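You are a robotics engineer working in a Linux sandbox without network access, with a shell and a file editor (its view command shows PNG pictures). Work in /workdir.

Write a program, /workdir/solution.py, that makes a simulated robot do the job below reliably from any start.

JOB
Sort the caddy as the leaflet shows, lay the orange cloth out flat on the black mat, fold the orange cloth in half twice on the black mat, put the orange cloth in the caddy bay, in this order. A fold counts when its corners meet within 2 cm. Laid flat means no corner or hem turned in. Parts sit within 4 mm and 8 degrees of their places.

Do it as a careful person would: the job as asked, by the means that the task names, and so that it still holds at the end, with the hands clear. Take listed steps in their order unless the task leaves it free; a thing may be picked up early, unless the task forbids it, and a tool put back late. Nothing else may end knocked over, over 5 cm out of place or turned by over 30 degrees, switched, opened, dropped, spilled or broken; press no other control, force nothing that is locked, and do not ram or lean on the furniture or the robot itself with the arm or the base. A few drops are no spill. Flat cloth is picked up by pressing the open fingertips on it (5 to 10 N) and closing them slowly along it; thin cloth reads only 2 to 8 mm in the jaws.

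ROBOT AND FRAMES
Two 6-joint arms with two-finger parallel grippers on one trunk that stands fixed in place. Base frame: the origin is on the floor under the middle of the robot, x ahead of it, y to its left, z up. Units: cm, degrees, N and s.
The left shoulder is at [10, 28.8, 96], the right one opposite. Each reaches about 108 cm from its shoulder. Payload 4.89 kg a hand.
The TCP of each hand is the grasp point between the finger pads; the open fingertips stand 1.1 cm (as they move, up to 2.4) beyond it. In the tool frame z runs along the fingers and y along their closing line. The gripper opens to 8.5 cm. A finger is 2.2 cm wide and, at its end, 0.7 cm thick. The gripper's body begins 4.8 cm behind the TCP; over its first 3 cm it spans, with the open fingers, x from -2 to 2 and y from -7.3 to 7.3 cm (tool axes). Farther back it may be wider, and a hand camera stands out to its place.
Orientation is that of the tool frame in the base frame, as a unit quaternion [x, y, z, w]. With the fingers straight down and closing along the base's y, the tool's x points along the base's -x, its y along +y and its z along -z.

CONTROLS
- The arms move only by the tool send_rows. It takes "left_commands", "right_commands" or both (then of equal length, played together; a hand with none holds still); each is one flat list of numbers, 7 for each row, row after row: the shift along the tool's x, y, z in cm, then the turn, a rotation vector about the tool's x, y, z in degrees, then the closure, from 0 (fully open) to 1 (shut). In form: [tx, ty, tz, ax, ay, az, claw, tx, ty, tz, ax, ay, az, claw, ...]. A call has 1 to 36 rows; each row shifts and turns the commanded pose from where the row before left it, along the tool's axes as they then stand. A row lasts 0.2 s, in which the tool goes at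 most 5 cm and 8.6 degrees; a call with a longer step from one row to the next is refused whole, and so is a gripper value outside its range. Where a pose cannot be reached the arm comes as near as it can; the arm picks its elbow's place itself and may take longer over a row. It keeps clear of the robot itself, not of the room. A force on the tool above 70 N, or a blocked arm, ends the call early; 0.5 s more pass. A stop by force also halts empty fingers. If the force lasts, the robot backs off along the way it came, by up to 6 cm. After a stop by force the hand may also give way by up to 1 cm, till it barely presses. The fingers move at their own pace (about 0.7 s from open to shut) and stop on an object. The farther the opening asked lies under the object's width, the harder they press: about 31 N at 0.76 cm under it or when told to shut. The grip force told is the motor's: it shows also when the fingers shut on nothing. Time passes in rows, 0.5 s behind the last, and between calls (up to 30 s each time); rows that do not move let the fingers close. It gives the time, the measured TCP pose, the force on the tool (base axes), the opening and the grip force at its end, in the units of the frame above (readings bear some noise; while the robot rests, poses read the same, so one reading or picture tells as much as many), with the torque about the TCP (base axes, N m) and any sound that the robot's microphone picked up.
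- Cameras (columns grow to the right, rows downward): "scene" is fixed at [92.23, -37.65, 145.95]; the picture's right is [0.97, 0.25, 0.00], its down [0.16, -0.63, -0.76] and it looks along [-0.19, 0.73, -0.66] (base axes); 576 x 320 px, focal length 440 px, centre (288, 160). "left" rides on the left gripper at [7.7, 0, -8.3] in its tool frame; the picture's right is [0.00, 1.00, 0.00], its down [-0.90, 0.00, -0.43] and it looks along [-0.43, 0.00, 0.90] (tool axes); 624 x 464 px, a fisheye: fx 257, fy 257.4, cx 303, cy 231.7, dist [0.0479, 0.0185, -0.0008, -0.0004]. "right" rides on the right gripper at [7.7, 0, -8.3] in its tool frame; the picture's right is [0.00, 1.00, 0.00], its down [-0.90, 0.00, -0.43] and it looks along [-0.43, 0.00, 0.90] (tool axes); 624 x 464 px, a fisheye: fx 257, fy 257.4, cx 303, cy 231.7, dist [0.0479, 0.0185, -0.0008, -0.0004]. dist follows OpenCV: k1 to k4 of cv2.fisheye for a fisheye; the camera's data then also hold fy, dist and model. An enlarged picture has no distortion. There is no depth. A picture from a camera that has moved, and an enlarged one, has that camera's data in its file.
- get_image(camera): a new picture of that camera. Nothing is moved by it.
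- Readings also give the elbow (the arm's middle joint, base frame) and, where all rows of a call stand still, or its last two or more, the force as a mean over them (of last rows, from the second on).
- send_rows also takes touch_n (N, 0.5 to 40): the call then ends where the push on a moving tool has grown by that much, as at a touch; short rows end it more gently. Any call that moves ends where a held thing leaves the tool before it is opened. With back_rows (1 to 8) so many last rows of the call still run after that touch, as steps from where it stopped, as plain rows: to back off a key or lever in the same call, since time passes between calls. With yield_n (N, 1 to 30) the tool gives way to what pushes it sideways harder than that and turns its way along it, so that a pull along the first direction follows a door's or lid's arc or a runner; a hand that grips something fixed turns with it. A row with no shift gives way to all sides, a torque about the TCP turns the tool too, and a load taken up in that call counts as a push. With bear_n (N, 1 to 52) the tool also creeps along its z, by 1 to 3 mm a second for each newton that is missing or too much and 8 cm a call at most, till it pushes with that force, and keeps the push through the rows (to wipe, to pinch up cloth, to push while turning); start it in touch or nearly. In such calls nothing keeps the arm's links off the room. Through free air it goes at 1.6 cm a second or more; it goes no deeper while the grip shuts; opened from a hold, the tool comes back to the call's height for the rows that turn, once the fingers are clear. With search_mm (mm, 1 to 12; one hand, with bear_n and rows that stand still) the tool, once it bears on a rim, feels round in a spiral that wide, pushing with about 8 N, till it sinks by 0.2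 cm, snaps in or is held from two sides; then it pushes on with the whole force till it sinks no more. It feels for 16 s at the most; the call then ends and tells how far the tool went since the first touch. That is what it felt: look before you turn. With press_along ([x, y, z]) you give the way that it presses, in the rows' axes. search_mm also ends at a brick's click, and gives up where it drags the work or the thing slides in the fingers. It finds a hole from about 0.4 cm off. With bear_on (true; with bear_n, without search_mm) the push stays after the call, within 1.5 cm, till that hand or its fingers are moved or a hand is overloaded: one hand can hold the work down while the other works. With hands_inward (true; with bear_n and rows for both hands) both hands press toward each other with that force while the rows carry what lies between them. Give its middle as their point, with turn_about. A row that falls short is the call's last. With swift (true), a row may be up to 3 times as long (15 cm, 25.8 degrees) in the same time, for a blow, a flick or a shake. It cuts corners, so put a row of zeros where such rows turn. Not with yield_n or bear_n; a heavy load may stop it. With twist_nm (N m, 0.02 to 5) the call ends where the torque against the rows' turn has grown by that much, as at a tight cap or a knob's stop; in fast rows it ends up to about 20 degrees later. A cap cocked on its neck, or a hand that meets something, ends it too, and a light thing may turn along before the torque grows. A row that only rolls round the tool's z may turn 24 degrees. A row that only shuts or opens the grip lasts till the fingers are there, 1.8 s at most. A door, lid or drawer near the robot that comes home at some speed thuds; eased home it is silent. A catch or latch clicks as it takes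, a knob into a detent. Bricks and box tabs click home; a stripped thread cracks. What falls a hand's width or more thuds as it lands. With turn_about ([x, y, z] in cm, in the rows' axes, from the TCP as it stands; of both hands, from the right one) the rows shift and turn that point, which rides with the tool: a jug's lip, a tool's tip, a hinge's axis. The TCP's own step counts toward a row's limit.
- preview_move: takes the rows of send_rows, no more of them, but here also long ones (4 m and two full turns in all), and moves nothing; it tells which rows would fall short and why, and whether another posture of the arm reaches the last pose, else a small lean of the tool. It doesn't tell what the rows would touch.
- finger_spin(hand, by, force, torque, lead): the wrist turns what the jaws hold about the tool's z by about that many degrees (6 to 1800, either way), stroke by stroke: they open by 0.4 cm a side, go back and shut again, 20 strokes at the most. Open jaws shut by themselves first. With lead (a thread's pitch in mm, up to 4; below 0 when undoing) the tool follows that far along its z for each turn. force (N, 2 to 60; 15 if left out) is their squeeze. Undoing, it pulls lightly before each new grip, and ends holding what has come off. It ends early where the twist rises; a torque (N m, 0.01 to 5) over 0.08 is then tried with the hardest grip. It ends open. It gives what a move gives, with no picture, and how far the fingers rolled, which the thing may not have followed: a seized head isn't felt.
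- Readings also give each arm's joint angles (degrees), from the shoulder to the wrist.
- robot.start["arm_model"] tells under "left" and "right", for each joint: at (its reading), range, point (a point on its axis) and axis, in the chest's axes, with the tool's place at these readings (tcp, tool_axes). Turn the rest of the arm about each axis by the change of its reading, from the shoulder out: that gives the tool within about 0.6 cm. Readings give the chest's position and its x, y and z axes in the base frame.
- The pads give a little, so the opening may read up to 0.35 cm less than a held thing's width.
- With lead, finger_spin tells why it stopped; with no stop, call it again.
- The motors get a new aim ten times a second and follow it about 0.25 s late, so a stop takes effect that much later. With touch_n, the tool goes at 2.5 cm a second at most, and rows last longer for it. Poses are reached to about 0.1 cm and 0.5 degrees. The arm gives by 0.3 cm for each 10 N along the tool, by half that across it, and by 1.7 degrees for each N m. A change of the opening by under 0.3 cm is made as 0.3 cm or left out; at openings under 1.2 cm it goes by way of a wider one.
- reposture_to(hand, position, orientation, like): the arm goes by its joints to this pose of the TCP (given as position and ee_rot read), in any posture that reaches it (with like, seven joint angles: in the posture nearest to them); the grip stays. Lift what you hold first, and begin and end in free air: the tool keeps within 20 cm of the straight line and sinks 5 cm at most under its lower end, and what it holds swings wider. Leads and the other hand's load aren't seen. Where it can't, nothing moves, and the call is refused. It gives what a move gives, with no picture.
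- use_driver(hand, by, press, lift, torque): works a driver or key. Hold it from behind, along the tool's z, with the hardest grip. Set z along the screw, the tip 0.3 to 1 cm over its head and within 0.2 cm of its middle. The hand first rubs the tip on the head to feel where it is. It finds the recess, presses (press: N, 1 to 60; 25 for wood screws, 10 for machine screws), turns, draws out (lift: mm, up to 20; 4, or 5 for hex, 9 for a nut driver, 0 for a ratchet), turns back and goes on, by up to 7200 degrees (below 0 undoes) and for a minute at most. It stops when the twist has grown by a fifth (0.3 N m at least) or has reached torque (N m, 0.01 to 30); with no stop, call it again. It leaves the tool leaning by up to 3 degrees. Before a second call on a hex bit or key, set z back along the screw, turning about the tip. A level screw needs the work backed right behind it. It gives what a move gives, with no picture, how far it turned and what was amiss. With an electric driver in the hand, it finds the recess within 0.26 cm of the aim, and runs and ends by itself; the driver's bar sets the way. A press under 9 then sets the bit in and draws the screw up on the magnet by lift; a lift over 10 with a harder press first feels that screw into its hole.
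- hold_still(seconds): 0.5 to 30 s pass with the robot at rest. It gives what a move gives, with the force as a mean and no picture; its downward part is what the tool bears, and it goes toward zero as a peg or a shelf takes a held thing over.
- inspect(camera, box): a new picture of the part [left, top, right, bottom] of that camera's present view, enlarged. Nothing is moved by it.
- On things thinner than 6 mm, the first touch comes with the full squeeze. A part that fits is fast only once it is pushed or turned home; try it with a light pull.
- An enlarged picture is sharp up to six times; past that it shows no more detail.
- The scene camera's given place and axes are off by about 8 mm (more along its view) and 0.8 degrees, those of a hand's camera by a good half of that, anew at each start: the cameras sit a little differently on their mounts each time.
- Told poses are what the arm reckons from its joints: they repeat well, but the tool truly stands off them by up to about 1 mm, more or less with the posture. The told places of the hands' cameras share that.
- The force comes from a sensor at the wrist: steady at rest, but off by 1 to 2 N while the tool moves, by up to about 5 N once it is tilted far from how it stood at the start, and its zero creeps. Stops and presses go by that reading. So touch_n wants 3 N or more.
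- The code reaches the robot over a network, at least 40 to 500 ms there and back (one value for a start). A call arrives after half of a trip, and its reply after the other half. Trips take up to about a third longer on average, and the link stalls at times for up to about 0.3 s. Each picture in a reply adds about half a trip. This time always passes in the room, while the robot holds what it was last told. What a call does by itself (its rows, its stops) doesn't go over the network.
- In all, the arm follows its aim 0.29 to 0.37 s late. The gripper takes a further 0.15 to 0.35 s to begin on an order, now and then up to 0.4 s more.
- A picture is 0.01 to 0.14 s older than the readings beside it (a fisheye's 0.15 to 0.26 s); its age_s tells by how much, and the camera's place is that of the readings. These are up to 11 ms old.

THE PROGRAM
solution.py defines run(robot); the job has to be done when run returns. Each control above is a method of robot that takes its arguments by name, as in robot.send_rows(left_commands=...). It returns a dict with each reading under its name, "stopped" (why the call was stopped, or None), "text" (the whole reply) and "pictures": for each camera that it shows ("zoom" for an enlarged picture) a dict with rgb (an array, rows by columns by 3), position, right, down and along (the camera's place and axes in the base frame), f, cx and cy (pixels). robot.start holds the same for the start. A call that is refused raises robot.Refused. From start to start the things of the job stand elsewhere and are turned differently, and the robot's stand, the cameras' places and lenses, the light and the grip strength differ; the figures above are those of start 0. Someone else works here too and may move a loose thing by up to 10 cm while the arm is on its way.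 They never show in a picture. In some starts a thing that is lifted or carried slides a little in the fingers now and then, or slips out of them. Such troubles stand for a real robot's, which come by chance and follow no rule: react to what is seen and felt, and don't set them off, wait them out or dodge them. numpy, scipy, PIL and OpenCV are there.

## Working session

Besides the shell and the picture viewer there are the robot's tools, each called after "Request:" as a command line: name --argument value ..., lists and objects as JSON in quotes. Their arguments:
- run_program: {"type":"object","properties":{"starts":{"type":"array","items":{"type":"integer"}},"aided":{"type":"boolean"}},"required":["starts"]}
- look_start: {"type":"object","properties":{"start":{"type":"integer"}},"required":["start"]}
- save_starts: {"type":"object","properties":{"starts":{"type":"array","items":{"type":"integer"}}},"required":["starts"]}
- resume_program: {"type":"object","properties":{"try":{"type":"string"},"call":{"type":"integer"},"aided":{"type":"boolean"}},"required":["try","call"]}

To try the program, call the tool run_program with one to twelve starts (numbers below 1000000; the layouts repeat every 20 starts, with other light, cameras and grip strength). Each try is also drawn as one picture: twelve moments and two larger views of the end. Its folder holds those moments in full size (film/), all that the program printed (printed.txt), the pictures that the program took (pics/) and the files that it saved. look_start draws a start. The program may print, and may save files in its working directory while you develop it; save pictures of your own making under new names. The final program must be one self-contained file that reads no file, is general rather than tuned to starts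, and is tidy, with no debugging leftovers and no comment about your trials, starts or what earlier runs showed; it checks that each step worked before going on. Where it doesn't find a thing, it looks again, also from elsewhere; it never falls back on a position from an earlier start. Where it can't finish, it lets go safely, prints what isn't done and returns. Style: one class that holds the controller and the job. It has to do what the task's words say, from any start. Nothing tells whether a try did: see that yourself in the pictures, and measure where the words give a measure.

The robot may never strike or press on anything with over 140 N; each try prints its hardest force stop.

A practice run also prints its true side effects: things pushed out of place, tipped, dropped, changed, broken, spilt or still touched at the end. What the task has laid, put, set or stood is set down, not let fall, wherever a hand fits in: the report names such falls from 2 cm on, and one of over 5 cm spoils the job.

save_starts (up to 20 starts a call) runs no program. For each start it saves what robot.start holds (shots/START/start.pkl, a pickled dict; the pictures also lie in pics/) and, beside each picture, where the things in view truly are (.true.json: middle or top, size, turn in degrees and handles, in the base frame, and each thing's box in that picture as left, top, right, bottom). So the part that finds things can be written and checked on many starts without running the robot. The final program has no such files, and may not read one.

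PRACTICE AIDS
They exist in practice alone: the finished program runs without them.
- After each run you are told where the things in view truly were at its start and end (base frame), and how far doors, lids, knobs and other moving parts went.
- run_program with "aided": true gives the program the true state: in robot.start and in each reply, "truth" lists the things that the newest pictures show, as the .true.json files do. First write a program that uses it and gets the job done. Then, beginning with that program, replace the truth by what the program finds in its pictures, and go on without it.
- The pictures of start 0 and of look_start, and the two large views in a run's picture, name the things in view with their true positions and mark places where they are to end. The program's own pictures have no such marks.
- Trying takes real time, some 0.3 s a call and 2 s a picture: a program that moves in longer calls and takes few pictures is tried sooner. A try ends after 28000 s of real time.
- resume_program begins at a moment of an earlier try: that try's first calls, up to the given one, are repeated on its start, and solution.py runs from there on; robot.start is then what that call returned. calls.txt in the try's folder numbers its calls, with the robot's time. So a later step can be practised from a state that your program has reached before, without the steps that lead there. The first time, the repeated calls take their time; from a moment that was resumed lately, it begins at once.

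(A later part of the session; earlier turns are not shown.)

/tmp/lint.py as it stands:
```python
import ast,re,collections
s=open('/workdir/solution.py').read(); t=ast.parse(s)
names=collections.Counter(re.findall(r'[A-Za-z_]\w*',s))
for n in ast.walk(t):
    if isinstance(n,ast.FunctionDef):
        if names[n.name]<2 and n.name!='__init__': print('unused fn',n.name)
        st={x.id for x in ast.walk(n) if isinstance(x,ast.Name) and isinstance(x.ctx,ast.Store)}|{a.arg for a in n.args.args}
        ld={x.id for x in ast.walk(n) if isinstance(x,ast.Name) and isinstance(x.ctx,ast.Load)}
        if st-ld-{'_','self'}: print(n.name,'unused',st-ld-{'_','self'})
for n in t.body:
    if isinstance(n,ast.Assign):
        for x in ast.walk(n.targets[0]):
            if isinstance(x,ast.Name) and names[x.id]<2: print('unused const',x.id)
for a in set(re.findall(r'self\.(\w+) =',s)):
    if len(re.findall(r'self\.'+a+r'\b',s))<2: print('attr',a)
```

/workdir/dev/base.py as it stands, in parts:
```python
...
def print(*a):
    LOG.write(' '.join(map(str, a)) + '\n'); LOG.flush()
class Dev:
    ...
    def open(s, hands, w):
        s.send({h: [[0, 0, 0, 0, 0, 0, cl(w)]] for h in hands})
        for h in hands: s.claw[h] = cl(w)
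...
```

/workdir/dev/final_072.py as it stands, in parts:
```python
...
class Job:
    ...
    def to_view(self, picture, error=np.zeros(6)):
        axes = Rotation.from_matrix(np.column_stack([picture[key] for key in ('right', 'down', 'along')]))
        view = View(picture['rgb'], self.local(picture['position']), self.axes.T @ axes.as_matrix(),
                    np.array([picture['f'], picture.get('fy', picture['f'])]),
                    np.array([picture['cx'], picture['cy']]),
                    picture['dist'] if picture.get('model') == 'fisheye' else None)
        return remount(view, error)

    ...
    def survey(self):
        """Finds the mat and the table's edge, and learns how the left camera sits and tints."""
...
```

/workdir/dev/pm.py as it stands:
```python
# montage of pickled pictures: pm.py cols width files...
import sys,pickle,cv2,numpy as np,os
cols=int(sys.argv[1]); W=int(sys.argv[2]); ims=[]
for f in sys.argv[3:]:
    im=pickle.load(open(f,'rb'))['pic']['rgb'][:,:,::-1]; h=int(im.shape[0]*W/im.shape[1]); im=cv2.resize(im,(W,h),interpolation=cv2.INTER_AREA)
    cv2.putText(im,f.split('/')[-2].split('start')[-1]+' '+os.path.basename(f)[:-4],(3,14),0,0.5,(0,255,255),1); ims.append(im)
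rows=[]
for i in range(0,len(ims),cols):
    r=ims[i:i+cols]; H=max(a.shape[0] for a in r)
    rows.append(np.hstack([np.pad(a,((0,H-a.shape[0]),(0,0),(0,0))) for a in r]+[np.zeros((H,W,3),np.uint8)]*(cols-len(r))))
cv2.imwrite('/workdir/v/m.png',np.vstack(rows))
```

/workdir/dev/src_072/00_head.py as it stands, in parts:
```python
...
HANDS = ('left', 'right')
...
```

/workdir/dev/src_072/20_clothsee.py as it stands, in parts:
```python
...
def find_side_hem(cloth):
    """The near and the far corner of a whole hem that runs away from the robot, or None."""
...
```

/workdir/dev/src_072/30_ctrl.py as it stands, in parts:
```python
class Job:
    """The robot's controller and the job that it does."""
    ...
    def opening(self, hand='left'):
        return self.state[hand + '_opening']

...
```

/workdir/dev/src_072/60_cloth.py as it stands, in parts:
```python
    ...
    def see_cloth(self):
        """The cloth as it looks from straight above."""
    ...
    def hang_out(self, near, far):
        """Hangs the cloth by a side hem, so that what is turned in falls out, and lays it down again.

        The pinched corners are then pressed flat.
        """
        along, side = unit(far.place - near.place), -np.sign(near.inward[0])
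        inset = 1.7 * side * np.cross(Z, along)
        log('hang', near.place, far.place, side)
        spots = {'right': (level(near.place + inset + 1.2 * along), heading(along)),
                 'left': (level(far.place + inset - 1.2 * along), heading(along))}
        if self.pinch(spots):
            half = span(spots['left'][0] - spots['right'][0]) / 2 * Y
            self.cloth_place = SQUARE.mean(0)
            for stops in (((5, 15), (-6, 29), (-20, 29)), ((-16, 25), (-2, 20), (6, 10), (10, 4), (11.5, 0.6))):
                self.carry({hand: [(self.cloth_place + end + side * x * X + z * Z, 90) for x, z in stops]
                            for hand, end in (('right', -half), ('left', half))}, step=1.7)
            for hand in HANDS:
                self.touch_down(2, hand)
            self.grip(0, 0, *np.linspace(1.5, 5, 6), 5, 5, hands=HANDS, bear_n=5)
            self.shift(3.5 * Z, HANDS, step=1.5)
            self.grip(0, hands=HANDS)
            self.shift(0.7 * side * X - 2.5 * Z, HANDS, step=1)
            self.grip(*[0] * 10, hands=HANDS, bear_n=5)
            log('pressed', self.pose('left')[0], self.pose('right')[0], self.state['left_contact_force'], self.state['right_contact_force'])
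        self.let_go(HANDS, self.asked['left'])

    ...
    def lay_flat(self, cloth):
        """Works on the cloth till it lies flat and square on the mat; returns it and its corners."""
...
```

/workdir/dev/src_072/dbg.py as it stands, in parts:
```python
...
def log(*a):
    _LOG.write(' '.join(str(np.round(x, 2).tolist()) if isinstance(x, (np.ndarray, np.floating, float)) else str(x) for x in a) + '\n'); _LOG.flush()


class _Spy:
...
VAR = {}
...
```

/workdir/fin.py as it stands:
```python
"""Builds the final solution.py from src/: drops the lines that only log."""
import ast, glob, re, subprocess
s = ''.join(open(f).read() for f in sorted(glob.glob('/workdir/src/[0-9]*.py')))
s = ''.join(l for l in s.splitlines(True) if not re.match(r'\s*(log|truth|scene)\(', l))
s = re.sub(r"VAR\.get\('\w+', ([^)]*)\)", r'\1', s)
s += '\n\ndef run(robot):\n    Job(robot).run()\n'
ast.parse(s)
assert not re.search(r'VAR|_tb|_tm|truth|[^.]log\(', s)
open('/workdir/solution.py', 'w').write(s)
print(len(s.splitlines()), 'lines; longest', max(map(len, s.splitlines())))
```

```bash
cd /workdir && cat > /tmp/resurvey.py <<'E'
import sys,glob,json,os,pickle,cv2,numpy as np,importlib.util
spec=importlib.util.spec_from_file_location('s','/workdir/dev/final_072.py'); s=importlib.util.module_from_spec(spec); spec.loader.exec_module(s)
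d=sys.argv[1]
def load(f):
    p=json.load(open(f[:-4]+'.json')); p['rgb']=cv2.imread(f)[...,::-1].copy(); return p
fs=sorted(glob.glob('/workdir/runs/%s/pics/*.png'%d)); fs=[f for f in fs if not os.path.basename(f).startswith('000')]
class R:
    start=pickle.load(open('/workdir/shots/%d/start.pkl'%(int(d.split('start')[1])%20),'rb'))
    def inspect(self,**k): return {'pictures':{'zoom':load(fs.pop(0))}}
    def get_image(self,camera): return {'pictures':{camera:load(fs.pop(0))}}
class J(s.Job):
    def travel(self,*a,**k): pass
    def grip(self,*a,**k): pass
    def look(self,p,r):
        v=self.to_view(self.robot.inspect()['pictures']['zoom'],self.mount_error)
        return v._replace(rgb=np.clip(v.rgb*self.gains,0,255).astype(np.uint8))
j=J(R()); j.survey(); print(j.origin,j.axes[:,0],j.mount_error,j.gains,j.table_edge)
pickle.dump(dict(frame=(j.origin,j.axes),err=j.mount_error,gains=j.gains,state=None),open('/workdir/runs/%s/p000.pkl'%d,'wb'))
E
python3 /tmp/resurvey.py 072_start79; cat /tmp/run54.py; cat /tmp/runH.py; grep -n inspect runs/072_start79/calls.txt | sed -n '48,80p' | tr '\n' ' '
```

```text
[66.62839854 44.67236929 74.11219072] [ 0.70763263 -0.70658054  0.        ] [-0.43884309  0.35696862 -0.00406399  0.44908292 -0.10453278 -0.15238224] [1.02925841 1.01801809 0.95590791] -19.986246340175995


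def restore54(robot):
    spy = _Spy(robot); spy.start = _pk.load(open('/workdir/shots/54/start.pkl', 'rb'))
    j = Job(spy); spy.job = j; D = _pk.load(open('/workdir/runs/057_start54/frame.pkl', 'rb'))
    j.origin, j.axes = D['frame']; j.mount_error = D['err']; j.gains = D['gains']
    j.table_edge, j.bay, j.bay_yaw = D['edge'], D['bay'], D['yaw']
    j.state = robot.send_rows(left_commands=[0.0] * 7)
    j.asked = {hand: j.opening(hand) for hand in HANDS}
    j.cloth_place = 0 * Z
    return j


def close(j, point, yaws=(180, 90)):
    for yaw in yaws:
        axes = attitude(yaw, 0)
        j.travel(level(point) + 5 * Z - 2 * axes[:, 0], axes, FULL_OPENING); j.grip(FULL_OPENING)
        j.look(level(point), 4)


def run(robot):
    j = restore54(robot)
    VAR.update(tries=24)
    try:
        j.fold_and_stow()
        log('DONE')
    except Exception:
        log(_tb.format_exc()[-600:])


def restore54(robot):
    spy = _Spy(robot); spy.start = _pk.load(open('/workdir/shots/54/start.pkl', 'rb'))
    j = Job(spy); spy.job = j; D = _pk.load(open('/workdir/runs/057_start54/frame.pkl', 'rb'))
    j.origin, j.axes = D['frame']; j.mount_error = D['err']; j.gains = D['gains']
    j.table_edge, j.bay, j.bay_yaw = D['edge'], D['bay'], D['yaw']
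    j.state = robot.send_rows(left_commands=[0.0] * 7)
    j.asked = {hand: j.opening(hand) for hand in HANDS}
    j.cloth_place = 0 * Z
    return j


def close(j, point, yaws=(180, 90)):
    for yaw in yaws:
        axes = attitude(yaw, 0)
        j.travel(level(point) + 5 * Z - 2 * axes[:, 0], axes, FULL_OPENING); j.grip(FULL_OPENING)
        j.look(level(point), 4)


def run(robot):
    j = restore54(robot)
    try:
        cloth = j.see_cloth()
        j.hang_out(*find_side_hem(cloth))
        cloth = j.see_cloth()
        if find_curl(cloth):
            j.uncurl(find_curl(cloth)); cloth = j.see_cloth()
        for side in (1, 0):
            near = max(cloth.corners, key=lambda c: c.place @ ((2 * side - 1) * X - Y))
            j.drag(near, SQUARE[[side]] - Y); cloth = j.see_cloth()
            near, far = (max(cloth.corners, key=lambda c: c.place @ ((2 * side - 1) * X + k * Y)) for k in (-1, 1))
            j.hang_out(near, far); cloth = j.see_cloth()
    except Exception:
        log(_tb.format_exc()[-600:])
259:259 421.6 s inspect 267:267 437.6 s inspect 275:275 456.2 s inspect 283:283 478.1 s inspect 291:291 499.4 s inspect 299:299 514.2 s inspect 307:307 530.6 s inspect 315:315 550.6 s inspect 323:323 571.0 s inspect 331:331 586.7 s inspect 362:362 670.4 s inspect 370:370 685.4 s inspect 378:378 701.0 s inspect 386:386 720.8 s inspect 394:394 740.9 s inspect 418:418 809.1 s inspect 426:426 829.6 s inspect 434:434 850.8 s inspect 442:442 871.4 s inspect 450:450 886.4 s inspect 474:474 952.4 s inspect 482:482 967.7 s inspect 490:490 983.6 s inspect 498:498 998.8 s inspect 506:506 1014.4 s inspect 530:530 1084.0 s inspect 538:538 1104.5 s inspect 546:546 1125.4 s inspect 554:554 1145.9 s inspect 562:562 1160.9 s inspect 586:586 1225.5 s inspect 594:594 1240.8 s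 inspect 602:602 1256.5 s inspect 
```

```bash
cd /workdir && python3 - <<'E'
p='src/60_cloth.py'; s=open(p).read()
old="((-16, 25), (-2, 20), (6, 10), (10, 4), (11.5, 0.6))):"
new="((-16.5, 25), (-9, 20), (2.5, 10), (8, 4), (12, 0.6))):"
assert old in s
open(p,'w').write(s.replace(old,new))
E
cat > /tmp/runL.py <<'E'


def restore79(robot):
    spy = _Spy(robot); spy.start = _pk.load(open('/workdir/shots/19/start.pkl', 'rb'))
    j = Job(spy); spy.job = j; D = _pk.load(open('/workdir/runs/072_start79/p000.pkl', 'rb'))
    j.origin, j.axes = D['frame']; j.mount_error = D['err']; j.gains = D['gains']
    j.table_edge = -20.0; j.bay = np.array([28, -6, 2.4]); j.bay_yaw = 0.0
    j.state = robot.send_rows(left_commands=[0.0] * 7)
    j.asked = {hand: j.opening(hand) for hand in HANDS}
    j.cloth_place = 0 * Z
    return j


def run(robot):
    j = restore79(robot)
    VAR.update(tries=8)
    try:
        cloth = j.see_cloth()
        j.hang_out(*find_side_hem(cloth))
        cloth, square = j.lay_flat(j.see_cloth())
        log('FLAT')
        for a, b in ((0, 3), (1, 2)):
            j.hang_out(square[a], square[b])
            cloth, square = j.lay_flat(j.see_cloth())
            log('FLAT')
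    except Exception:
        log(_tb.format_exc()[-600:])
E
sh mk.sh /tmp/runL.py
```

```text
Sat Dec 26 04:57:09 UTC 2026
```

Request:
resume_program --try "072_start79" --call 331 --aided true

```text
start 79: the program ran to its end; ended at 991 s after 167 calls; force stops 0; side effects: none; picture: runs/073_start79/film.png
truly, at the start (base frame, cm): blue guitar polish bottle middle [83.8, 27.0, 79.1], turned -45.0 degrees; yellow fretboard oil bottle middle [88.5, 22.3, 78.6], turned -45.0 degrees; green string cleaner bottle middle [77.4, 25.2, 78.1], turned -45.0 degrees; white nut lubricant bottle middle [86.8, 15.9, 77.6], turned -45.0 degrees; red wax pot middle [75.7, 18.9, 76.5], turned -45.0 degrees; purple coarse fret eraser middle [80.4, 14.2, 76.7], turned -45.0 degrees; pink fine fret eraser middle [82.1, 20.6, 76.7], turned -45.0 degrees; orange cloth middle [96.6, 35.7, 75.6], its own corners [[96.6, 45.8, 74.1], [87.1, 35.0, 74.1], [99.2, 26.5, 74.1], [108.1, 36.4, 74.2]], 32% lying open; black mat top [66.5, 44.6, 74.2], turned -45.0 degrees; caddy bay top [82.1, 20.6, 74.7], turned -45.0 degrees; care kit caddy middle [86.3, 16.3, 75.3], turned -45.0 degrees
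truly, at the end (base frame, cm): blue guitar polish bottle middle [95.6, 16.4, 79.1], turned -45.0 degrees; yellow fretboard oil bottle middle [100.0, 12.1, 78.6], turned -44.0 degrees; green string cleaner bottle middle [91.7, 12.5, 78.1], turned -45.0 degrees; white nut lubricant bottle middle [96.7, 8.7, 77.6], turned -45.0 degrees; red wax pot middle [87.0, 7.8, 76.5], turned -45.0 degrees; purple coarse fret eraser middle [93.7, 5.5, 76.7], turned -45.0 degrees; pink fine fret eraser middle [90.6, 2.6, 76.7], turned -45.0 degrees; orange cloth middle [66.8, 43.9, 74.3], its own corners [[46.6, 44.2, 74.3], [66.1, 24.6, 74.3], [85.8, 43.8, 74.3], [66.8, 63.1, 74.3]], 100% lying open; black mat top [66.5, 44.6, 74.2], turned -45.0 degrees; caddy bay top [82.1, 20.6, 74.7], turned -45.0 degrees
```

```bash
cd /workdir && cut -c1-220 runs/073_start79/log.txt | grep -v "pic p"; python3 dev/pm.py 5 310 runs/073_start79/p0*.pkl
```

```text
     true cloth [[-10.5, -5.8, 0.5], [14.4, -15.4, 0.2], [17.4, 12.6, 0.1], [-10.4, 13.9, 0.2]] 0.97 2.2
     cloth area 0.95 [3.23, 0.69, 0.15] corners [14.5, -15.5]:0.3 [17.5, 12.8]:0.4 [-10.6, 14.2]:0.3 [-11.7, -9.3]:0.5 t 590.0 wall 2171
hang [14.5, -15.49, 0.15] [17.54, 12.76, 0.15] 1.0
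  #11 STOP stopped in row 2 (left hand): the held thing left the tool; the comman
  pinch ('right', [12.9, -14.1, 3.0], 0.28) ('left', [15.7, 11.9, 2.9], 0.0)
  pinch ('left', [15.7, 11.7, 2.8], 0.25)
pressed [12.89, 11.66, 2.58] [12.61, -14.14, 2.66] [-1.6, 0.2, 6.1] [-1.1, -0.3, 5.1]
     true cloth [[-12.8, -13.7, 0.2], [14.5, -15.1, 0.2], [9.2, 11.7, 0.2], [-10.5, 13.7, 0.2]] 0.92 2.3
     cloth area 0.91 [1.07, -0.8, 0.15] corners [14.7, -15.3]:0.4 [12.5, 12.1]:0.7 [-10.5, 14.0]:0.4 [-12.8, -13.7]:0.2 t 670.8 wall 2461
pull 3 [-10.54, 13.98, 0.15] 6.28
     true cloth [[-17.3, -9.6, 0.2], [10.0, -10.3, 0.2], [5.9, 16.7, 0.2], [-16.4, 17.9, 0.1]] 0.98 2.0
     cloth area 0.95 [-3.55, 3.98, 0.15] corners [10.1, -10.4]:0.3 [7.8, 17.8]:0.5 [-16.5, 18.0]:0.4 [-17.2, -9.6]:0.2 t 685.8 wall 2504
pull 1 [10.15, -10.42, 0.15] 7.95
     true cloth [[-12.6, -15.1, 0.2], [15.0, -17.3, 0.2], [10.8, 9.8, 0.2], [-10.2, 12.3, 0.2]] 0.95 2.1
     cloth area 0.95 [1.81, -2.33, 0.15] corners [15.2, -17.5]:0.3 [14.0, 10.7]:0.4 [-10.4, 12.6]:0.4 [-12.6, -15.1]:0.2 t 701.5 wall 2547
pull 2 [14.04, 10.69, 0.15] 4.8
     true cloth [[-7.1, -11.3, 0.2], [17.9, -9.6, -0.0], [12.0, 17.1, 0.2], [-9.0, 15.9, 0.2]] 0.93 2.2
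     cloth area 0.92 [4.64, 3.74, 0.15] corners [-7.2, -11.3]:0.2 [18.6, -9.4]:0.5 [15.3, 18.5]:0.4 [-9.3, 16.3]:0.5 t 721.6 wall 2595
pull 0 [-7.16, -11.25, 0.15] 10.47
     true cloth [[-16.5, -17.5, 0.2], [10.9, -17.5, 0.2], [11.2, 10.4, 0.2], [-16.1, 10.3, 0.2]] 1.0 0.9
     cloth area 1.01 [-2.22, -2.96, 0.15] corners [11.0, -17.4]:0.4 [11.1, 10.5]:0.4 [-16.3, 10.6]:0.5 [-16.4, -17.5]:0.5 t 742.1 wall 2645
centre 2
     true cloth [[-14.5, -15.1, 0.2], [12.8, -15.6, 0.2], [13.8, 12.5, 0.2], [-13.9, 12.3, 0.2]] 1.0 1.0
     cloth area 1.01 [0.03, -0.88, 0.15] corners [12.9, -15.8]:0.4 [13.8, 12.6]:0.3 [-14.2, 12.7]:0.4 [-14.5, -15.2]:0.3 t 761.5 wall 2686
FLAT
hang [-14.47, -15.22, 0.15] [-14.2, 12.67, 0.15] -1.0
  pinch ('right', [-12.8, -14.4, 3.0], 0.25) ('left', [-12.5, 11.4, 3.2], 0.28)
pressed [-12.6, 11.49, 2.62] [-12.79, -14.11, 2.73] [-1.0, 0.0, 4.4] [-0.3, -0.7, 3.9]
     true cloth [[-14.5, -14.9, 0.2], [12.0, -14.9, 0.2], [12.1, 13.2, 0.2], [-14.5, 12.1, 0.2]] 1.0 1.0
     cloth area 0.99 [-0.94, -0.49, 0.15] corners [12.0, -15.0]:0.4 [12.0, 13.4]:0.3 [-14.7, 12.7]:0.7 [-14.6, -15.0]:0.3 t 824.7 wall 2854
pull 2 [12.02, 13.42, 0.15] 5.14
     true cloth [[-10.4, -11.5, 0.2], [16.4, -10.1, 0.2], [15.1, 17.9, 0.2], [-12.1, 15.5, 0.2]] 1.0 0.9
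     cloth area 1.01 [2.58, 3.76, 0.15] corners [16.4, -10.2]:0.4 [15.2, 18.3]:0.4 [-12.2, 16.0]:0.5 [-10.5, -11.5]:0.3 t 844.1 wall 2890
centre 0
     true cloth [[-13.6, -15.1, 0.2], [13.7, -13.2, 0.2], [12.3, 14.8, 0.2], [-14.8, 12.4, 0.2]] 1.0 0.9
     cloth area 1.01 [-0.32, 0.4, 0.15] corners [-13.6, -15.2]:0.3 [13.9, -13.3]:0.5 [12.2, 14.9]:0.3 [-15.0, 12.9]:0.4 t 863.1 wall 2927
stretch [13.89, -13.28, 0.15] 0.6
  forces [0.0, -1.3, 4.7] [-0.1, 1.3, 3.3]
     true cloth [[-13.4, -15.2, 0.2], [14.2, -13.5, 0.2], [12.3, 14.6, 0.2], [-15.1, 12.5, 0.3]] 1.0 0.8
     cloth area 1.02 [-0.29, 0.25, 0.15] corners [-13.5, -15.3]:0.3 [14.3, -13.5]:0.4 [12.3, 14.7]:0.3 [-15.4, 13.1]:0.6 t 892.5 wall 2993
FLAT
hang [14.28, -13.55, 0.15] [12.28, 14.67, 0.15] 1.0
  pinch ('right', [12.8, -12.4, 2.9], 0.28) ('left', [10.8, 13.3, 3.0], 0.28)
pressed [12.71, 11.59, 2.61] [12.66, -13.91, 2.64] [-0.6, 0.3, 4.5] [-0.6, -0.7, 5.3]
     true cloth [[-12.6, -14.6, 0.2], [14.6, -13.8, 0.2], [14.3, 12.8, 0.2], [-11.3, 13.2, 0.4]] 0.98 1.7
     cloth area 0.96 [1.26, -0.41, 0.15] corners [-12.7, -14.6]:0.4 [14.6, -14.0]:0.5 [14.2, 13.1]:0.7 [-11.5, 13.8]:0.5 t 960.3 wall 3167
pull 3 [-11.5, 13.75, 0.15] 5.61
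     true cloth [[-17.0, -10.2, -0.0], [10.2, -9.6, 0.2], [10.9, 17.4, 0.2], [-16.4, 17.6, 0.2]] 1.0 0.8
     cloth area 1.0 [-2.74, 4.24, 0.15] corners [10.3, -9.8]:0.4 [10.8, 17.8]:0.4 [-16.4, 17.9]:0.7 [-16.8, -10.3]:0.4 t 975.2 wall 3201
centre 1
     true cloth [[-13.8, -14.5, 0.2], [13.8, -14.6, 0.2], [14.2, 12.9, 0.2], [-12.9, 13.2, 0.2]] 1.0 0.8
     cloth area 1.01 [0.62, -0.29, 0.15] corners [13.9, -14.8]:0.5 [14.1, 13.3]:0.4 [-13.1, 13.7]:0.6 [-13.8, -14.5]:0.4 t 990.4 wall 3232
FLAT
```

View /workdir/v/m.png

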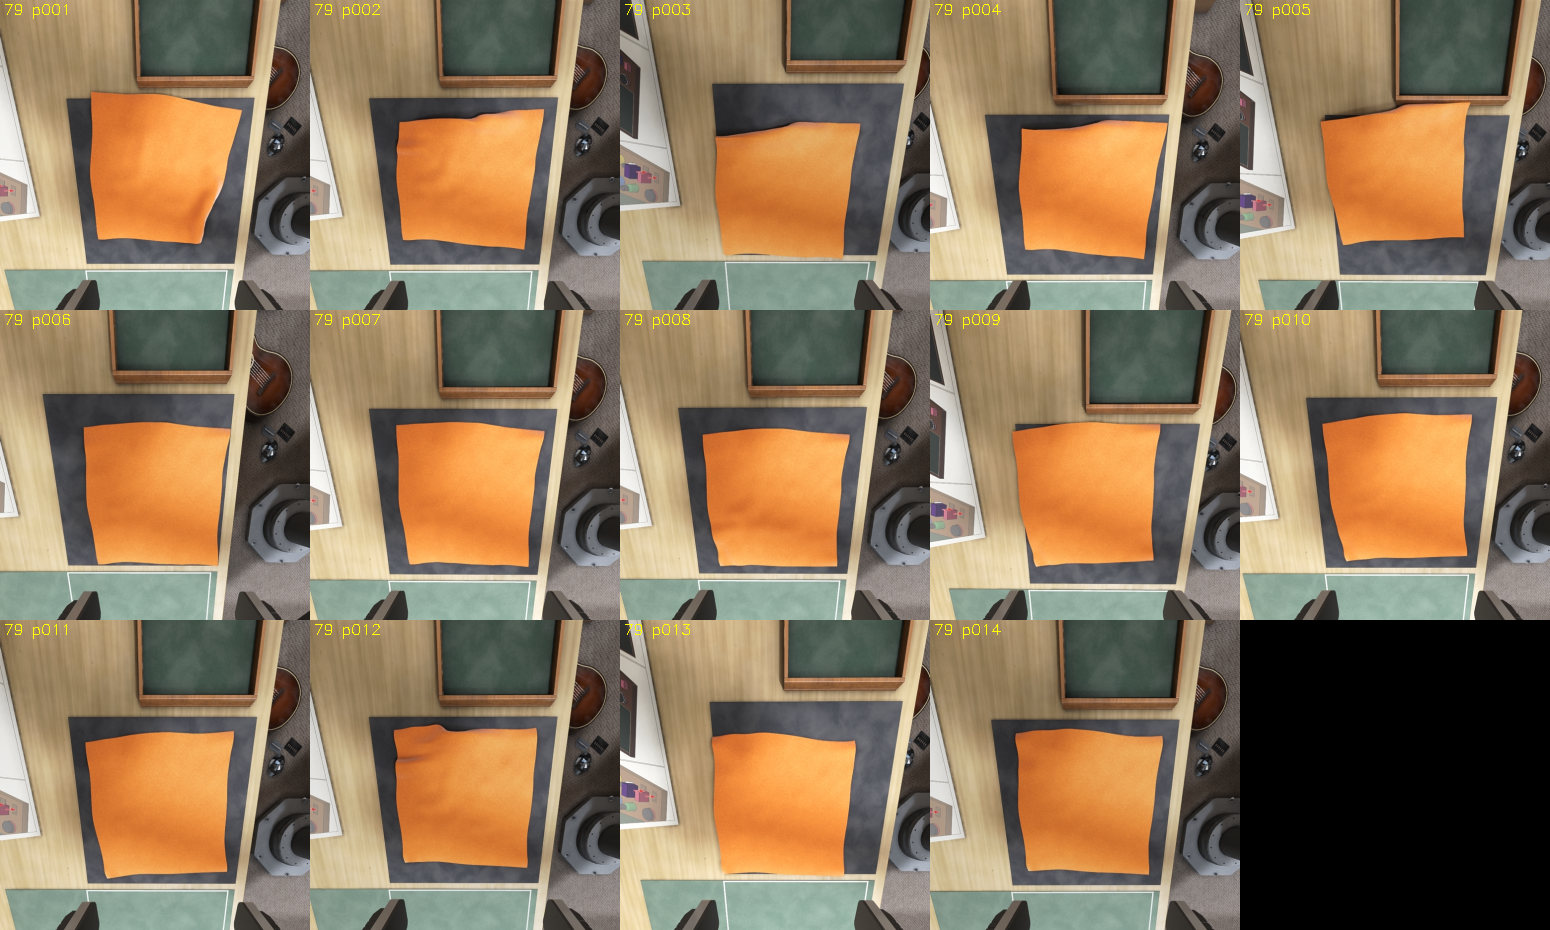

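```bash
cd /workdir && python3 fin.py && python3 /tmp/lint.py; diff dev/final_072.py solution.py; cp solution.py dev/final_074.py; grep -nE "open\(|pickle|log\(|truth|VAR" solution.py
```

```text
1381 lines; longest 118
is_black unused {'places'}
is_lined unused {'places'}
in_block unused {'rgb'}
1134c1134
<             for stops in (((5, 15), (-6, 29), (-20, 29)), ((-16, 25), (-2, 20), (6, 10), (10, 4), (11.5, 0.6))):
---
>             for stops in (((5, 15), (-6, 29), (-20, 29)), ((-16.5, 25), (-9, 20), (2.5, 10), (8, 4), (12, 0.6))):
186:    logs = cv2.GaussianBlur(np.log(rgb + np.float32(15)), (0, 0), 1.0)
341:    shade = np.log(rgb[..., 1:].sum(2) + 10.0)
```

Request:
run_program --starts '[84,85,86,87,88,89,90,91,92,93]'

```text
start 84: the program ran to its end; ended at 793 s after 367 calls; force stops 0; side effects: none; picture: runs/074_start84/film.png
truly, at the start (base frame, cm): blue guitar polish bottle middle [83.8, 27.0, 79.1], turned -45.0 degrees; yellow fretboard oil bottle middle [88.5, 22.3, 78.6], turned -45.0 degrees; green string cleaner bottle middle [77.4, 25.2, 78.1], turned -45.0 degrees; white nut lubricant bottle middle [86.8, 15.9, 77.6], turned -45.0 degrees; red wax pot middle [75.7, 18.9, 76.5], turned -45.0 degrees; purple coarse fret eraser middle [80.4, 14.2, 76.7], turned -45.0 degrees; pink fine fret eraser middle [82.1, 20.6, 76.7], turned -45.0 degrees; orange cloth middle [96.6, 35.7, 75.6], its own corners [[96.6, 45.8, 74.1], [87.1, 35.0, 74.1], [99.2, 26.5, 74.1], [108.1, 36.4, 74.2]], 32% lying open; black mat top [66.5, 44.6, 74.2], turned -45.0 degrees; caddy bay top [82.1, 20.6, 74.7], turned -45.0 degrees
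truly, at the end (base frame, cm): blue guitar polish bottle middle [95.6, 16.3, 79.1], turned -44.0 degrees; yellow fretboard oil bottle middle [100.0, 11.9, 78.6], turned -45.0 degrees; green string cleaner bottle middle [91.7, 12.5, 78.1], turned -45.0 degrees; white nut lubricant bottle middle [96.7, 8.7, 77.6], turned -45.0 degrees; red wax pot middle [87.0, 7.8, 76.5], turned -45.0 degrees; purple coarse fret eraser middle [93.8, 5.6, 76.7], turned -45.0 degrees; pink fine fret eraser middle [90.5, 2.5, 76.7], turned -45.0 degrees; orange cloth middle [83.0, 20.6, 75.1], its own corners [[83.1, 10.8, 75.1], [83.4, 11.5, 75.6], [82.7, 11.5, 74.8], [82.8, 11.4, 75.0]], 27% lying open; black mat top [66.5, 44.6, 74.2], turned -45.0 degrees; caddy bay top [82.1, 20.6, 74.7], turned -45.0 degrees; care kit caddy middle [86.3, 16.3, 75.3], turned -45.0 degrees
The caddy is sorted, and the folded cloth lies in its bay.

start 85: the program ran to its end; ended at 667 s after 366 calls; force stops 0; side effects: none; picture: runs/074_start85/film.png
truly, at the start (base frame, cm): blue guitar polish bottle middle [83.8, 27.0, 79.1], turned -45.0 degrees; yellow fretboard oil bottle middle [88.5, 22.3, 78.6], turned -45.0 degrees; green string cleaner bottle middle [77.4, 25.2, 78.1], turned -45.0 degrees; white nut lubricant bottle middle [86.8, 15.9, 77.6], turned -45.0 degrees; red wax pot middle [75.7, 18.9, 76.5], turned -45.0 degrees; purple coarse fret eraser middle [80.4, 14.2, 76.7], turned -45.0 degrees; pink fine fret eraser middle [82.1, 20.6, 76.7], turned -45.0 degrees; orange cloth middle [96.6, 35.7, 75.6], its own corners [[96.6, 45.8, 74.1], [87.1, 35.0, 74.1], [99.2, 26.5, 74.1], [108.1, 36.4, 74.2]], 32% lying open; black mat top [66.5, 44.6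, 74.2], turned -45.0 degrees; caddy bay top [82.1, 20.6, 74.7], turned -45.0 degrees; blue t-shirt middle [32.9, 81.8, 77.1], its own corners (two of the hem, then the upper outer ends) [[25.4, 80.7, 74.4], [29.5, 80.1, 74.4], [39.2, 78.3, 74.3], [22.3, 84.5, 74.3]], the middle of its top edge [43.8, 88.8, 75.6], 18% lying open; care kit caddy middle [86.3, 16.3, 75.3], turned -45.0 degrees
truly, at the end (base frame, cm): blue guitar polish bottle middle [95.6, 16.3, 79.1], turned -46.0 degrees; yellow fretboard oil bottle middle [100.0, 12.0, 78.6], turned -45.0 degrees; green string cleaner bottle middle [91.7, 12.5, 78.1], turned -44.0 degrees; white nut lubricant bottle middle [96.7, 8.7, 77.6], turned -45.0 degrees; red wax pot middle [87.0, 7.8, 76.5], turned -45.0 degrees; purple coarse fret eraser middle [93.7, 5.6, 76.7], turned -45.0 degrees; pink fine fret eraser middle [90.6, 2.3, 76.7], turned -45.0 degrees; orange cloth middle [82.9, 20.6, 75.1], its own corners [[83.4, 10.7, 75.0], [83.7, 11.5, 75.8], [83.2, 11.6, 74.8], [83.3, 11.3, 74.9]], 28% lying open; black mat top [66.5, 44.6, 74.2], turned -45.0 degrees; caddy bay top [82.1, 20.6, 74.7], turned -45.0 degrees; care kit caddy middle [86.3, 16.3, 75.3], turned -45.0 degrees
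The caddy is sorted, and the folded cloth lies in its bay.

start 86: the program ran to its end; ended at 675 s after 375 calls; force stops 0; side effects: none; picture: runs/074_start86/film.png
truly, at the start (base frame, cm): blue guitar polish bottle middle [83.8, 27.0, 79.1], turned -45.0 degrees; yellow fretboard oil bottle middle [88.5, 22.3, 78.6], turned -45.0 degrees; green string cleaner bottle middle [77.4, 25.2, 78.1], turned -45.0 degrees; white nut lubricant bottle middle [86.8, 15.9, 77.6], turned -45.0 degrees; red wax pot middle [75.7, 18.9, 76.5], turned -45.0 degrees; purple coarse fret eraser middle [80.4, 14.2, 76.7], turned -45.0 degrees; pink fine fret eraser middle [82.1, 20.6, 76.7], turned -45.0 degrees; orange cloth middle [96.6, 35.7, 75.6], its own corners [[96.6, 45.8, 74.1], [87.1, 35.0, 74.1], [99.2, 26.5, 74.1], [108.1, 36.4, 74.2]], 32% lying open; black mat top [66.5, 44.6, 74.2], turned -45.0 degrees; caddy bay top [82.1, 20.6, 74.7], turned -45.0 degrees; blue t-shirt middle [32.9, 81.8, 77.1], its own corners (two of the hem, then the upper outer ends) [[25.4, 80.7, 74.4], [29.5, 80.1, 74.4], [39.2, 78.3, 74.3], [22.3, 84.5, 74.3]], the middle of its top edge [43.8, 88.8, 75.6], 18% lying open
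truly, at the end (base frame, cm): blue guitar polish bottle middle [95.6, 16.3, 79.1], turned -45.0 degrees; yellow fretboard oil bottle middle [100.0, 12.0, 78.6], turned -45.0 degrees; green string cleaner bottle middle [91.7, 12.5, 78.1], turned -44.0 degrees; white nut lubricant bottle middle [96.8, 8.7, 77.6], turned -45.0 degrees; red wax pot middle [87.0, 7.7, 76.5], turned -45.0 degrees; purple coarse fret eraser middle [93.7, 5.6, 76.7], turned -45.0 degrees; pink fine fret eraser middle [90.6, 2.5, 76.7], turned -45.0 degrees; orange cloth middle [83.0, 20.7, 75.1], its own corners [[83.2, 11.0, 75.1], [83.7, 11.7, 75.7], [83.1, 11.6, 74.8], [83.0, 11.3, 74.9]], 27% lying open; black mat top [66.5, 44.6, 74.2], turned -45.0 degrees; caddy bay top [82.1, 20.6, 74.7], turned -45.0 degrees; care kit caddy middle [86.3, 16.3, 75.3], turned -45.0 degrees
The caddy is sorted, and the folded cloth lies in its bay.

start 87: the program ran to its end; ended at 739 s after 367 calls; force stops 0; side effects: none; picture: runs/074_start87/film.png
truly, at the start (base frame, cm): blue guitar polish bottle middle [83.8, 27.0, 79.1], turned -45.0 degrees; yellow fretboard oil bottle middle [88.5, 22.3, 78.6], turned -45.0 degrees; green string cleaner bottle middle [77.4, 25.2, 78.1], turned -45.0 degrees; white nut lubricant bottle middle [86.8, 15.9, 77.6], turned -45.0 degrees; red wax pot middle [75.7, 18.9, 76.5], turned -45.0 degrees; purple coarse fret eraser middle [80.4, 14.2, 76.7], turned -45.0 degrees; pink fine fret eraser middle [82.1, 20.6, 76.7], turned -45.0 degrees; orange cloth middle [96.6, 35.7, 75.6], its own corners [[96.6, 45.8, 74.1], [87.1, 35.0, 74.1], [99.2, 26.5, 74.1], [108.1, 36.4, 74.2]], 32% lying open; black mat top [66.5, 44.6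, 74.2], turned -45.0 degrees; caddy bay top [82.1, 20.6, 74.7], turned -45.0 degrees; blue t-shirt middle [32.9, 81.8, 77.1], its own corners (two of the hem, then the upper outer ends) [[25.4, 80.7, 74.4], [29.5, 80.1, 74.4], [39.2, 78.3, 74.3], [22.3, 84.5, 74.3]], the middle of its top edge [43.8, 88.8, 75.6], 18% lying open
truly, at the end (base frame, cm): blue guitar polish bottle middle [95.6, 16.4, 79.1], turned -45.0 degrees; yellow fretboard oil bottle middle [100.0, 12.0, 78.6], turned -46.0 degrees; green string cleaner bottle middle [91.7, 12.5, 78.1], turned -45.0 degrees; white nut lubricant bottle middle [96.8, 8.7, 77.6], turned -45.0 degrees; red wax pot middle [87.0, 7.7, 76.5], turned -45.0 degrees; purple coarse fret eraser middle [93.6, 5.5, 76.7], turned -45.0 degrees; pink fine fret eraser middle [90.6, 2.3, 76.7], turned -45.0 degrees; orange cloth middle [83.3, 20.8, 75.2], its own corners [[82.5, 11.3, 75.1], [82.7, 11.8, 75.6], [82.0, 11.8, 74.8], [82.4, 11.8, 74.9]], 27% lying open; black mat top [66.5, 44.6, 74.2], turned -45.0 degrees; caddy bay top [82.1, 20.6, 74.7], turned -45.0 degrees; care kit caddy middle [86.3, 16.3, 75.3], turned -45.0 degrees
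The caddy is sorted, and the folded cloth lies in its bay.

start 88: the program ran to its end; ended at 703 s after 376 calls; force stops 0; side effects: none; picture: runs/074_start88/film.png
truly, at the start (base frame, cm): blue guitar polish bottle middle [83.8, 27.0, 79.1], turned -45.0 degrees; yellow fretboard oil bottle middle [88.5, 22.3, 78.6], turned -45.0 degrees; green string cleaner bottle middle [77.4, 25.3, 78.1], turned -45.0 degrees; white nut lubricant bottle middle [86.8, 15.9, 77.6], turned -45.0 degrees; red wax pot middle [75.7, 18.9, 76.5], turned -45.0 degrees; purple coarse fret eraser middle [80.4, 14.2, 76.7], turned -45.0 degrees; pink fine fret eraser middle [82.1, 20.6, 76.7], turned -45.0 degrees; orange cloth middle [96.6, 35.7, 75.6], its own corners [[96.6, 45.8, 74.1], [87.1, 35.0, 74.1], [99.2, 26.5, 74.1], [108.1, 36.4, 74.2]], 32% lying open; black mat top [66.5, 44.6, 74.2], turned -45.0 degrees; caddy bay top [82.1, 20.6, 74.7], turned -45.0 degrees
truly, at the end (base frame, cm): blue guitar polish bottle middle [95.6, 16.4, 79.1], turned -45.0 degrees; yellow fretboard oil bottle middle [100.0, 12.0, 78.6], turned -45.0 degrees; green string cleaner bottle middle [91.8, 12.5, 78.1], turned -45.0 degrees; white nut lubricant bottle middle [96.7, 8.8, 77.6], turned -45.0 degrees; red wax pot middle [87.0, 7.8, 76.5], turned -46.0 degrees; purple coarse fret eraser middle [93.7, 5.6, 76.7], turned -45.0 degrees; pink fine fret eraser middle [90.5, 2.5, 76.7], turned -45.0 degrees; orange cloth middle [83.1, 20.7, 75.1], its own corners [[83.2, 10.9, 75.3], [83.5, 11.7, 75.9], [82.8, 11.6, 74.8], [83.0, 11.6, 74.9]], 27% lying open; black mat top [66.5, 44.6, 74.2], turned -45.0 degrees; caddy bay top [82.1, 20.6, 74.7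], turned -45.0 degrees; care kit caddy middle [86.3, 16.4, 75.3], turned -45.0 degrees
The caddy is sorted, and the folded cloth lies in its bay.

start 89: the program ran to its end; ended at 722 s after 376 calls; force stops 0; side effects: none; picture: runs/074_start89/film.png
truly, at the start (base frame, cm): blue guitar polish bottle middle [83.8, 27.0, 79.1], turned -45.0 degrees; yellow fretboard oil bottle middle [88.5, 22.3, 78.6], turned -45.0 degrees; green string cleaner bottle middle [77.4, 25.2, 78.1], turned -45.0 degrees; white nut lubricant bottle middle [86.8, 15.9, 77.6], turned -45.0 degrees; red wax pot middle [75.7, 18.9, 76.5], turned -45.0 degrees; purple coarse fret eraser middle [80.4, 14.2, 76.7], turned -45.0 degrees; pink fine fret eraser middle [82.1, 20.6, 76.7], turned -45.0 degrees; orange cloth middle [96.6, 35.7, 75.6], its own corners [[96.6, 45.8, 74.1], [87.1, 35.0, 74.1], [99.2, 26.5, 74.1], [108.1, 36.4, 74.2]], 32% lying open; black mat top [66.5, 44.6, 74.2], turned -45.0 degrees; caddy bay top [82.1, 20.6, 74.7], turned -45.0 degrees; blue t-shirt middle [32.9, 81.8, 77.1], its own corners (two of the hem, then the upper outer ends) [[25.4, 80.7, 74.4], [29.5, 80.1, 74.4], [39.2, 78.3, 74.3], [22.3, 84.5, 74.3]], the middle of its top edge [43.8, 88.8, 75.6], 18% lying open; care kit caddy middle [86.3, 16.3, 75.3], turned -45.0 degrees
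truly, at the end (base frame, cm): blue guitar polish bottle middle [95.6, 16.4, 79.1], turned -45.0 degrees; yellow fretboard oil bottle middle [100.0, 11.9, 78.6], turned -45.0 degrees; green string cleaner bottle middle [91.8, 12.5, 78.1], turned -45.0 degrees; white nut lubricant bottle middle [96.7, 8.7, 77.6], turned -45.0 degrees; red wax pot middle [87.0, 7.7, 76.5], turned -45.0 degrees; purple coarse fret eraser middle [93.7, 5.6, 76.7], turned -45.0 degrees; pink fine fret eraser middle [90.5, 2.5, 76.7], turned -45.0 degrees; orange cloth middle [83.1, 20.7, 75.1], its own corners [[83.3, 10.7, 75.0], [83.9, 11.5, 75.5], [83.3, 11.9, 74.8], [83.4, 11.4, 74.9]], 29% lying open; black mat top [66.5, 44.6, 74.2], turned -45.0 degrees; caddy bay top [82.1, 20.6, 74.7], turned -45.0 degrees; care kit caddy middle [86.3, 16.3, 75.3], turned -45.0 degrees
The caddy is sorted, and the folded cloth lies in its bay.

start 90: the program ran to its end; ended at 678 s after 360 calls; force stops 0; side effects: none; picture: runs/074_start90/film.png
truly, at the start (base frame, cm): blue guitar polish bottle middle [83.8, 27.0, 79.1], turned -45.0 degrees; yellow fretboard oil bottle middle [88.5, 22.3, 78.6], turned -45.0 degrees; green string cleaner bottle middle [77.4, 25.2, 78.1], turned -45.0 degrees; white nut lubricant bottle middle [86.8, 15.9, 77.6], turned -45.0 degrees; red wax pot middle [75.7, 18.9, 76.5], turned -45.0 degrees; purple coarse fret eraser middle [80.4, 14.2, 76.7], turned -45.0 degrees; pink fine fret eraser middle [82.1, 20.6, 76.7], turned -45.0 degrees; orange cloth middle [96.6, 35.7, 75.6], its own corners [[96.6, 45.8, 74.1], [87.1, 35.0, 74.1], [99.2, 26.5, 74.1], [108.1, 36.4, 74.2]], 32% lying open; black mat top [66.5, 44.6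, 74.2], turned -45.0 degrees; caddy bay top [82.1, 20.6, 74.7], turned -45.0 degrees; care kit caddy middle [86.3, 16.3, 75.3], turned -45.0 degrees
truly, at the end (base frame, cm): blue guitar polish bottle middle [95.6, 16.4, 79.1], turned -45.0 degrees; yellow fretboard oil bottle middle [100.0, 12.0, 78.6], turned -44.0 degrees; green string cleaner bottle middle [91.7, 12.5, 78.1], turned -45.0 degrees; white nut lubricant bottle middle [96.8, 8.7, 77.6], turned -46.0 degrees; red wax pot middle [87.1, 7.7, 76.5], turned -45.0 degrees; purple coarse fret eraser middle [93.6, 5.6, 76.7], turned -45.0 degrees; pink fine fret eraser middle [90.6, 2.5, 76.7], turned -45.0 degrees; orange cloth middle [82.9, 20.8, 75.1], its own corners [[82.9, 11.0, 75.1], [83.1, 11.7, 75.6], [82.8, 11.7, 74.8], [82.7, 11.4, 74.9]], 27% lying open; black mat top [66.5, 44.6, 74.2], turned -45.0 degrees; caddy bay top [82.1, 20.6, 74.7], turned -45.0 degrees; care kit caddy middle [86.3, 16.3, 75.3], turned -45.0 degrees
The caddy is sorted, and the folded cloth lies in its bay.

start 91: the program ran to its end; ended at 657 s after 359 calls; force stops 0; side effects: none; picture: runs/074_start91/film.png
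truly, at the start (base frame, cm): blue guitar polish bottle middle [83.8, 27.0, 79.1], turned -45.0 degrees; yellow fretboard oil bottle middle [88.5, 22.3, 78.6], turned -45.0 degrees; green string cleaner bottle middle [77.4, 25.2, 78.1], turned -45.0 degrees; white nut lubricant bottle middle [86.8, 15.9, 77.6], turned -45.0 degrees; red wax pot middle [75.7, 18.9, 76.5], turned -45.0 degrees; purple coarse fret eraser middle [80.4, 14.2, 76.7], turned -45.0 degrees; pink fine fret eraser middle [82.1, 20.6, 76.7], turned -45.0 degrees; orange cloth middle [96.6, 35.7, 75.6], its own corners [[96.6, 45.8, 74.1], [87.1, 35.0, 74.1], [99.2, 26.5, 74.1], [108.1, 36.4, 74.2]], 32% lying open; black mat top [66.5, 44.6, 74.2], turned -45.0 degrees; caddy bay top [82.1, 20.6, 74.7], turned -45.0 degrees; blue t-shirt middle [32.9, 81.8, 77.1], its own corners (two of the hem, then the upper outer ends) [[25.4, 80.7, 74.4], [29.5, 80.1, 74.4], [39.2, 78.3, 74.3], [22.3, 84.5, 74.3]], the middle of its top edge [43.8, 88.8, 75.6], 18% lying open
truly, at the end (base frame, cm): blue guitar polish bottle middle [95.6, 16.3, 79.1], turned -44.0 degrees; yellow fretboard oil bottle middle [100.0, 12.0, 78.6], turned -45.0 degrees; green string cleaner bottle middle [91.7, 12.5, 78.1], turned -45.0 degrees; white nut lubricant bottle middle [96.7, 8.7, 77.6], turned -45.0 degrees; red wax pot middle [87.0, 7.7, 76.5], turned -45.0 degrees; purple coarse fret eraser middle [93.6, 5.6, 76.7], turned -45.0 degrees; pink fine fret eraser middle [90.5, 2.4, 76.7], turned -45.0 degrees; orange cloth middle [83.1, 20.7, 75.1], its own corners [[83.2, 11.1, 75.0], [83.4, 11.7, 75.9], [83.2, 11.6, 74.8], [83.3, 11.4, 74.9]], 27% lying open; black mat top [66.5, 44.6, 74.2], turned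 -45.0 degrees; caddy bay top [82.1, 20.6, 74.7], turned -45.0 degrees; care kit caddy middle [86.3, 16.3, 75.3], turned -45.0 degrees
The caddy is sorted, and the folded cloth lies in its bay.

start 92: the program ran to its end; ended at 773 s after 376 calls; force stops 0; side effects: none; picture: runs/074_start92/film.png
truly, at the start (base frame, cm): blue guitar polish bottle middle [83.8, 27.0, 79.1], turned -45.0 degrees; yellow fretboard oil bottle middle [88.5, 22.3, 78.6], turned -45.0 degrees; green string cleaner bottle middle [77.4, 25.2, 78.1], turned -45.0 degrees; white nut lubricant bottle middle [86.8, 15.9, 77.6], turned -45.0 degrees; red wax pot middle [75.7, 18.9, 76.5], turned -45.0 degrees; purple coarse fret eraser middle [80.4, 14.2, 76.7], turned -45.0 degrees; pink fine fret eraser middle [82.1, 20.6, 76.7], turned -45.0 degrees; orange cloth middle [96.6, 35.7, 75.6], its own corners [[96.6, 45.8, 74.1], [87.1, 35.0, 74.1], [99.2, 26.5, 74.1], [108.1, 36.4, 74.2]], 32% lying open; black mat top [66.5, 44.6, 74.2], turned -45.0 degrees; caddy bay top [82.1, 20.6, 74.7], turned -45.0 degrees
truly, at the end (base frame, cm): blue guitar polish bottle middle [95.6, 16.4, 79.1], turned -44.0 degrees; yellow fretboard oil bottle middle [100.0, 11.8, 78.6], turned -45.0 degrees; green string cleaner bottle middle [91.7, 12.5, 78.1], turned -45.0 degrees; white nut lubricant bottle middle [96.7, 8.7, 77.6], turned -45.0 degrees; red wax pot middle [87.0, 7.8, 76.5], turned -45.0 degrees; purple coarse fret eraser middle [93.6, 5.5, 76.7], turned -45.0 degrees; pink fine fret eraser middle [90.6, 2.5, 76.7], turned -44.0 degrees; orange cloth middle [82.9, 20.5, 75.2], its own corners [[83.6, 10.9, 75.1], [83.9, 11.4, 75.8], [83.3, 11.6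, 74.8], [83.5, 11.3, 74.9]], 27% lying open; black mat top [66.5, 44.6, 74.2], turned -45.0 degrees; caddy bay top [82.1, 20.6, 74.7], turned -45.0 degrees; care kit caddy middle [86.3, 16.3, 75.3], turned -45.0 degrees
The caddy is sorted, and the folded cloth lies in its bay.

start 93: the program ran to its end; ended at 753 s after 377 calls; force stops 0; side effects: none; picture: runs/074_start93/film.png
truly, at the start (base frame, cm): blue guitar polish bottle middle [83.8, 27.0, 79.1], turned -45.0 degrees; yellow fretboard oil bottle middle [88.5, 22.3, 78.6], turned -45.0 degrees; green string cleaner bottle middle [77.4, 25.2, 78.1], turned -45.0 degrees; white nut lubricant bottle middle [86.8, 15.9, 77.6], turned -45.0 degrees; red wax pot middle [75.7, 18.9, 76.5], turned -45.0 degrees; purple coarse fret eraser middle [80.4, 14.2, 76.7], turned -45.0 degrees; pink fine fret eraser middle [82.1, 20.6, 76.7], turned -45.0 degrees; orange cloth middle [96.6, 35.7, 75.6], its own corners [[96.6, 45.8, 74.1], [87.1, 35.0, 74.1], [99.2, 26.5, 74.1], [108.1, 36.4, 74.2]], 32% lying open; black mat top [66.5, 44.6, 74.2], turned -45.0 degrees; caddy bay top [82.1, 20.6, 74.7], turned -45.0 degrees; care kit caddy middle [86.3, 16.3, 75.3], turned -45.0 degrees
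truly, at the end (base frame, cm): blue guitar polish bottle middle [95.6, 16.3, 79.1], turned -46.0 degrees; yellow fretboard oil bottle middle [100.0, 11.9, 78.6], turned -45.0 degrees; green string cleaner bottle middle [91.7, 12.5, 78.1], turned -44.0 degrees; white nut lubricant bottle middle [96.7, 8.7, 77.6], turned -46.0 degrees; red wax pot middle [86.9, 7.7, 76.5], turned -45.0 degrees; purple coarse fret eraser middle [93.6, 5.5, 76.7], turned -45.0 degrees; pink fine fret eraser middle [90.5, 2.4, 76.7], turned -45.0 degrees; orange cloth middle [83.1, 20.7, 75.1], its own corners [[83.4, 11.0, 75.1], [83.6, 11.7, 75.7], [83.0, 11.6, 74.8], [83.1, 11.4, 74.9]], 28% lying open; black mat top [66.5, 44.6, 74.2], turned -45.0 degrees; caddy bay top [82.1, 20.6, 74.7], turned -45.0 degrees; care kit caddy middle [86.3, 16.3, 75.3], turned -45.0 degrees
The caddy is sorted, and the folded cloth lies in its bay.
```

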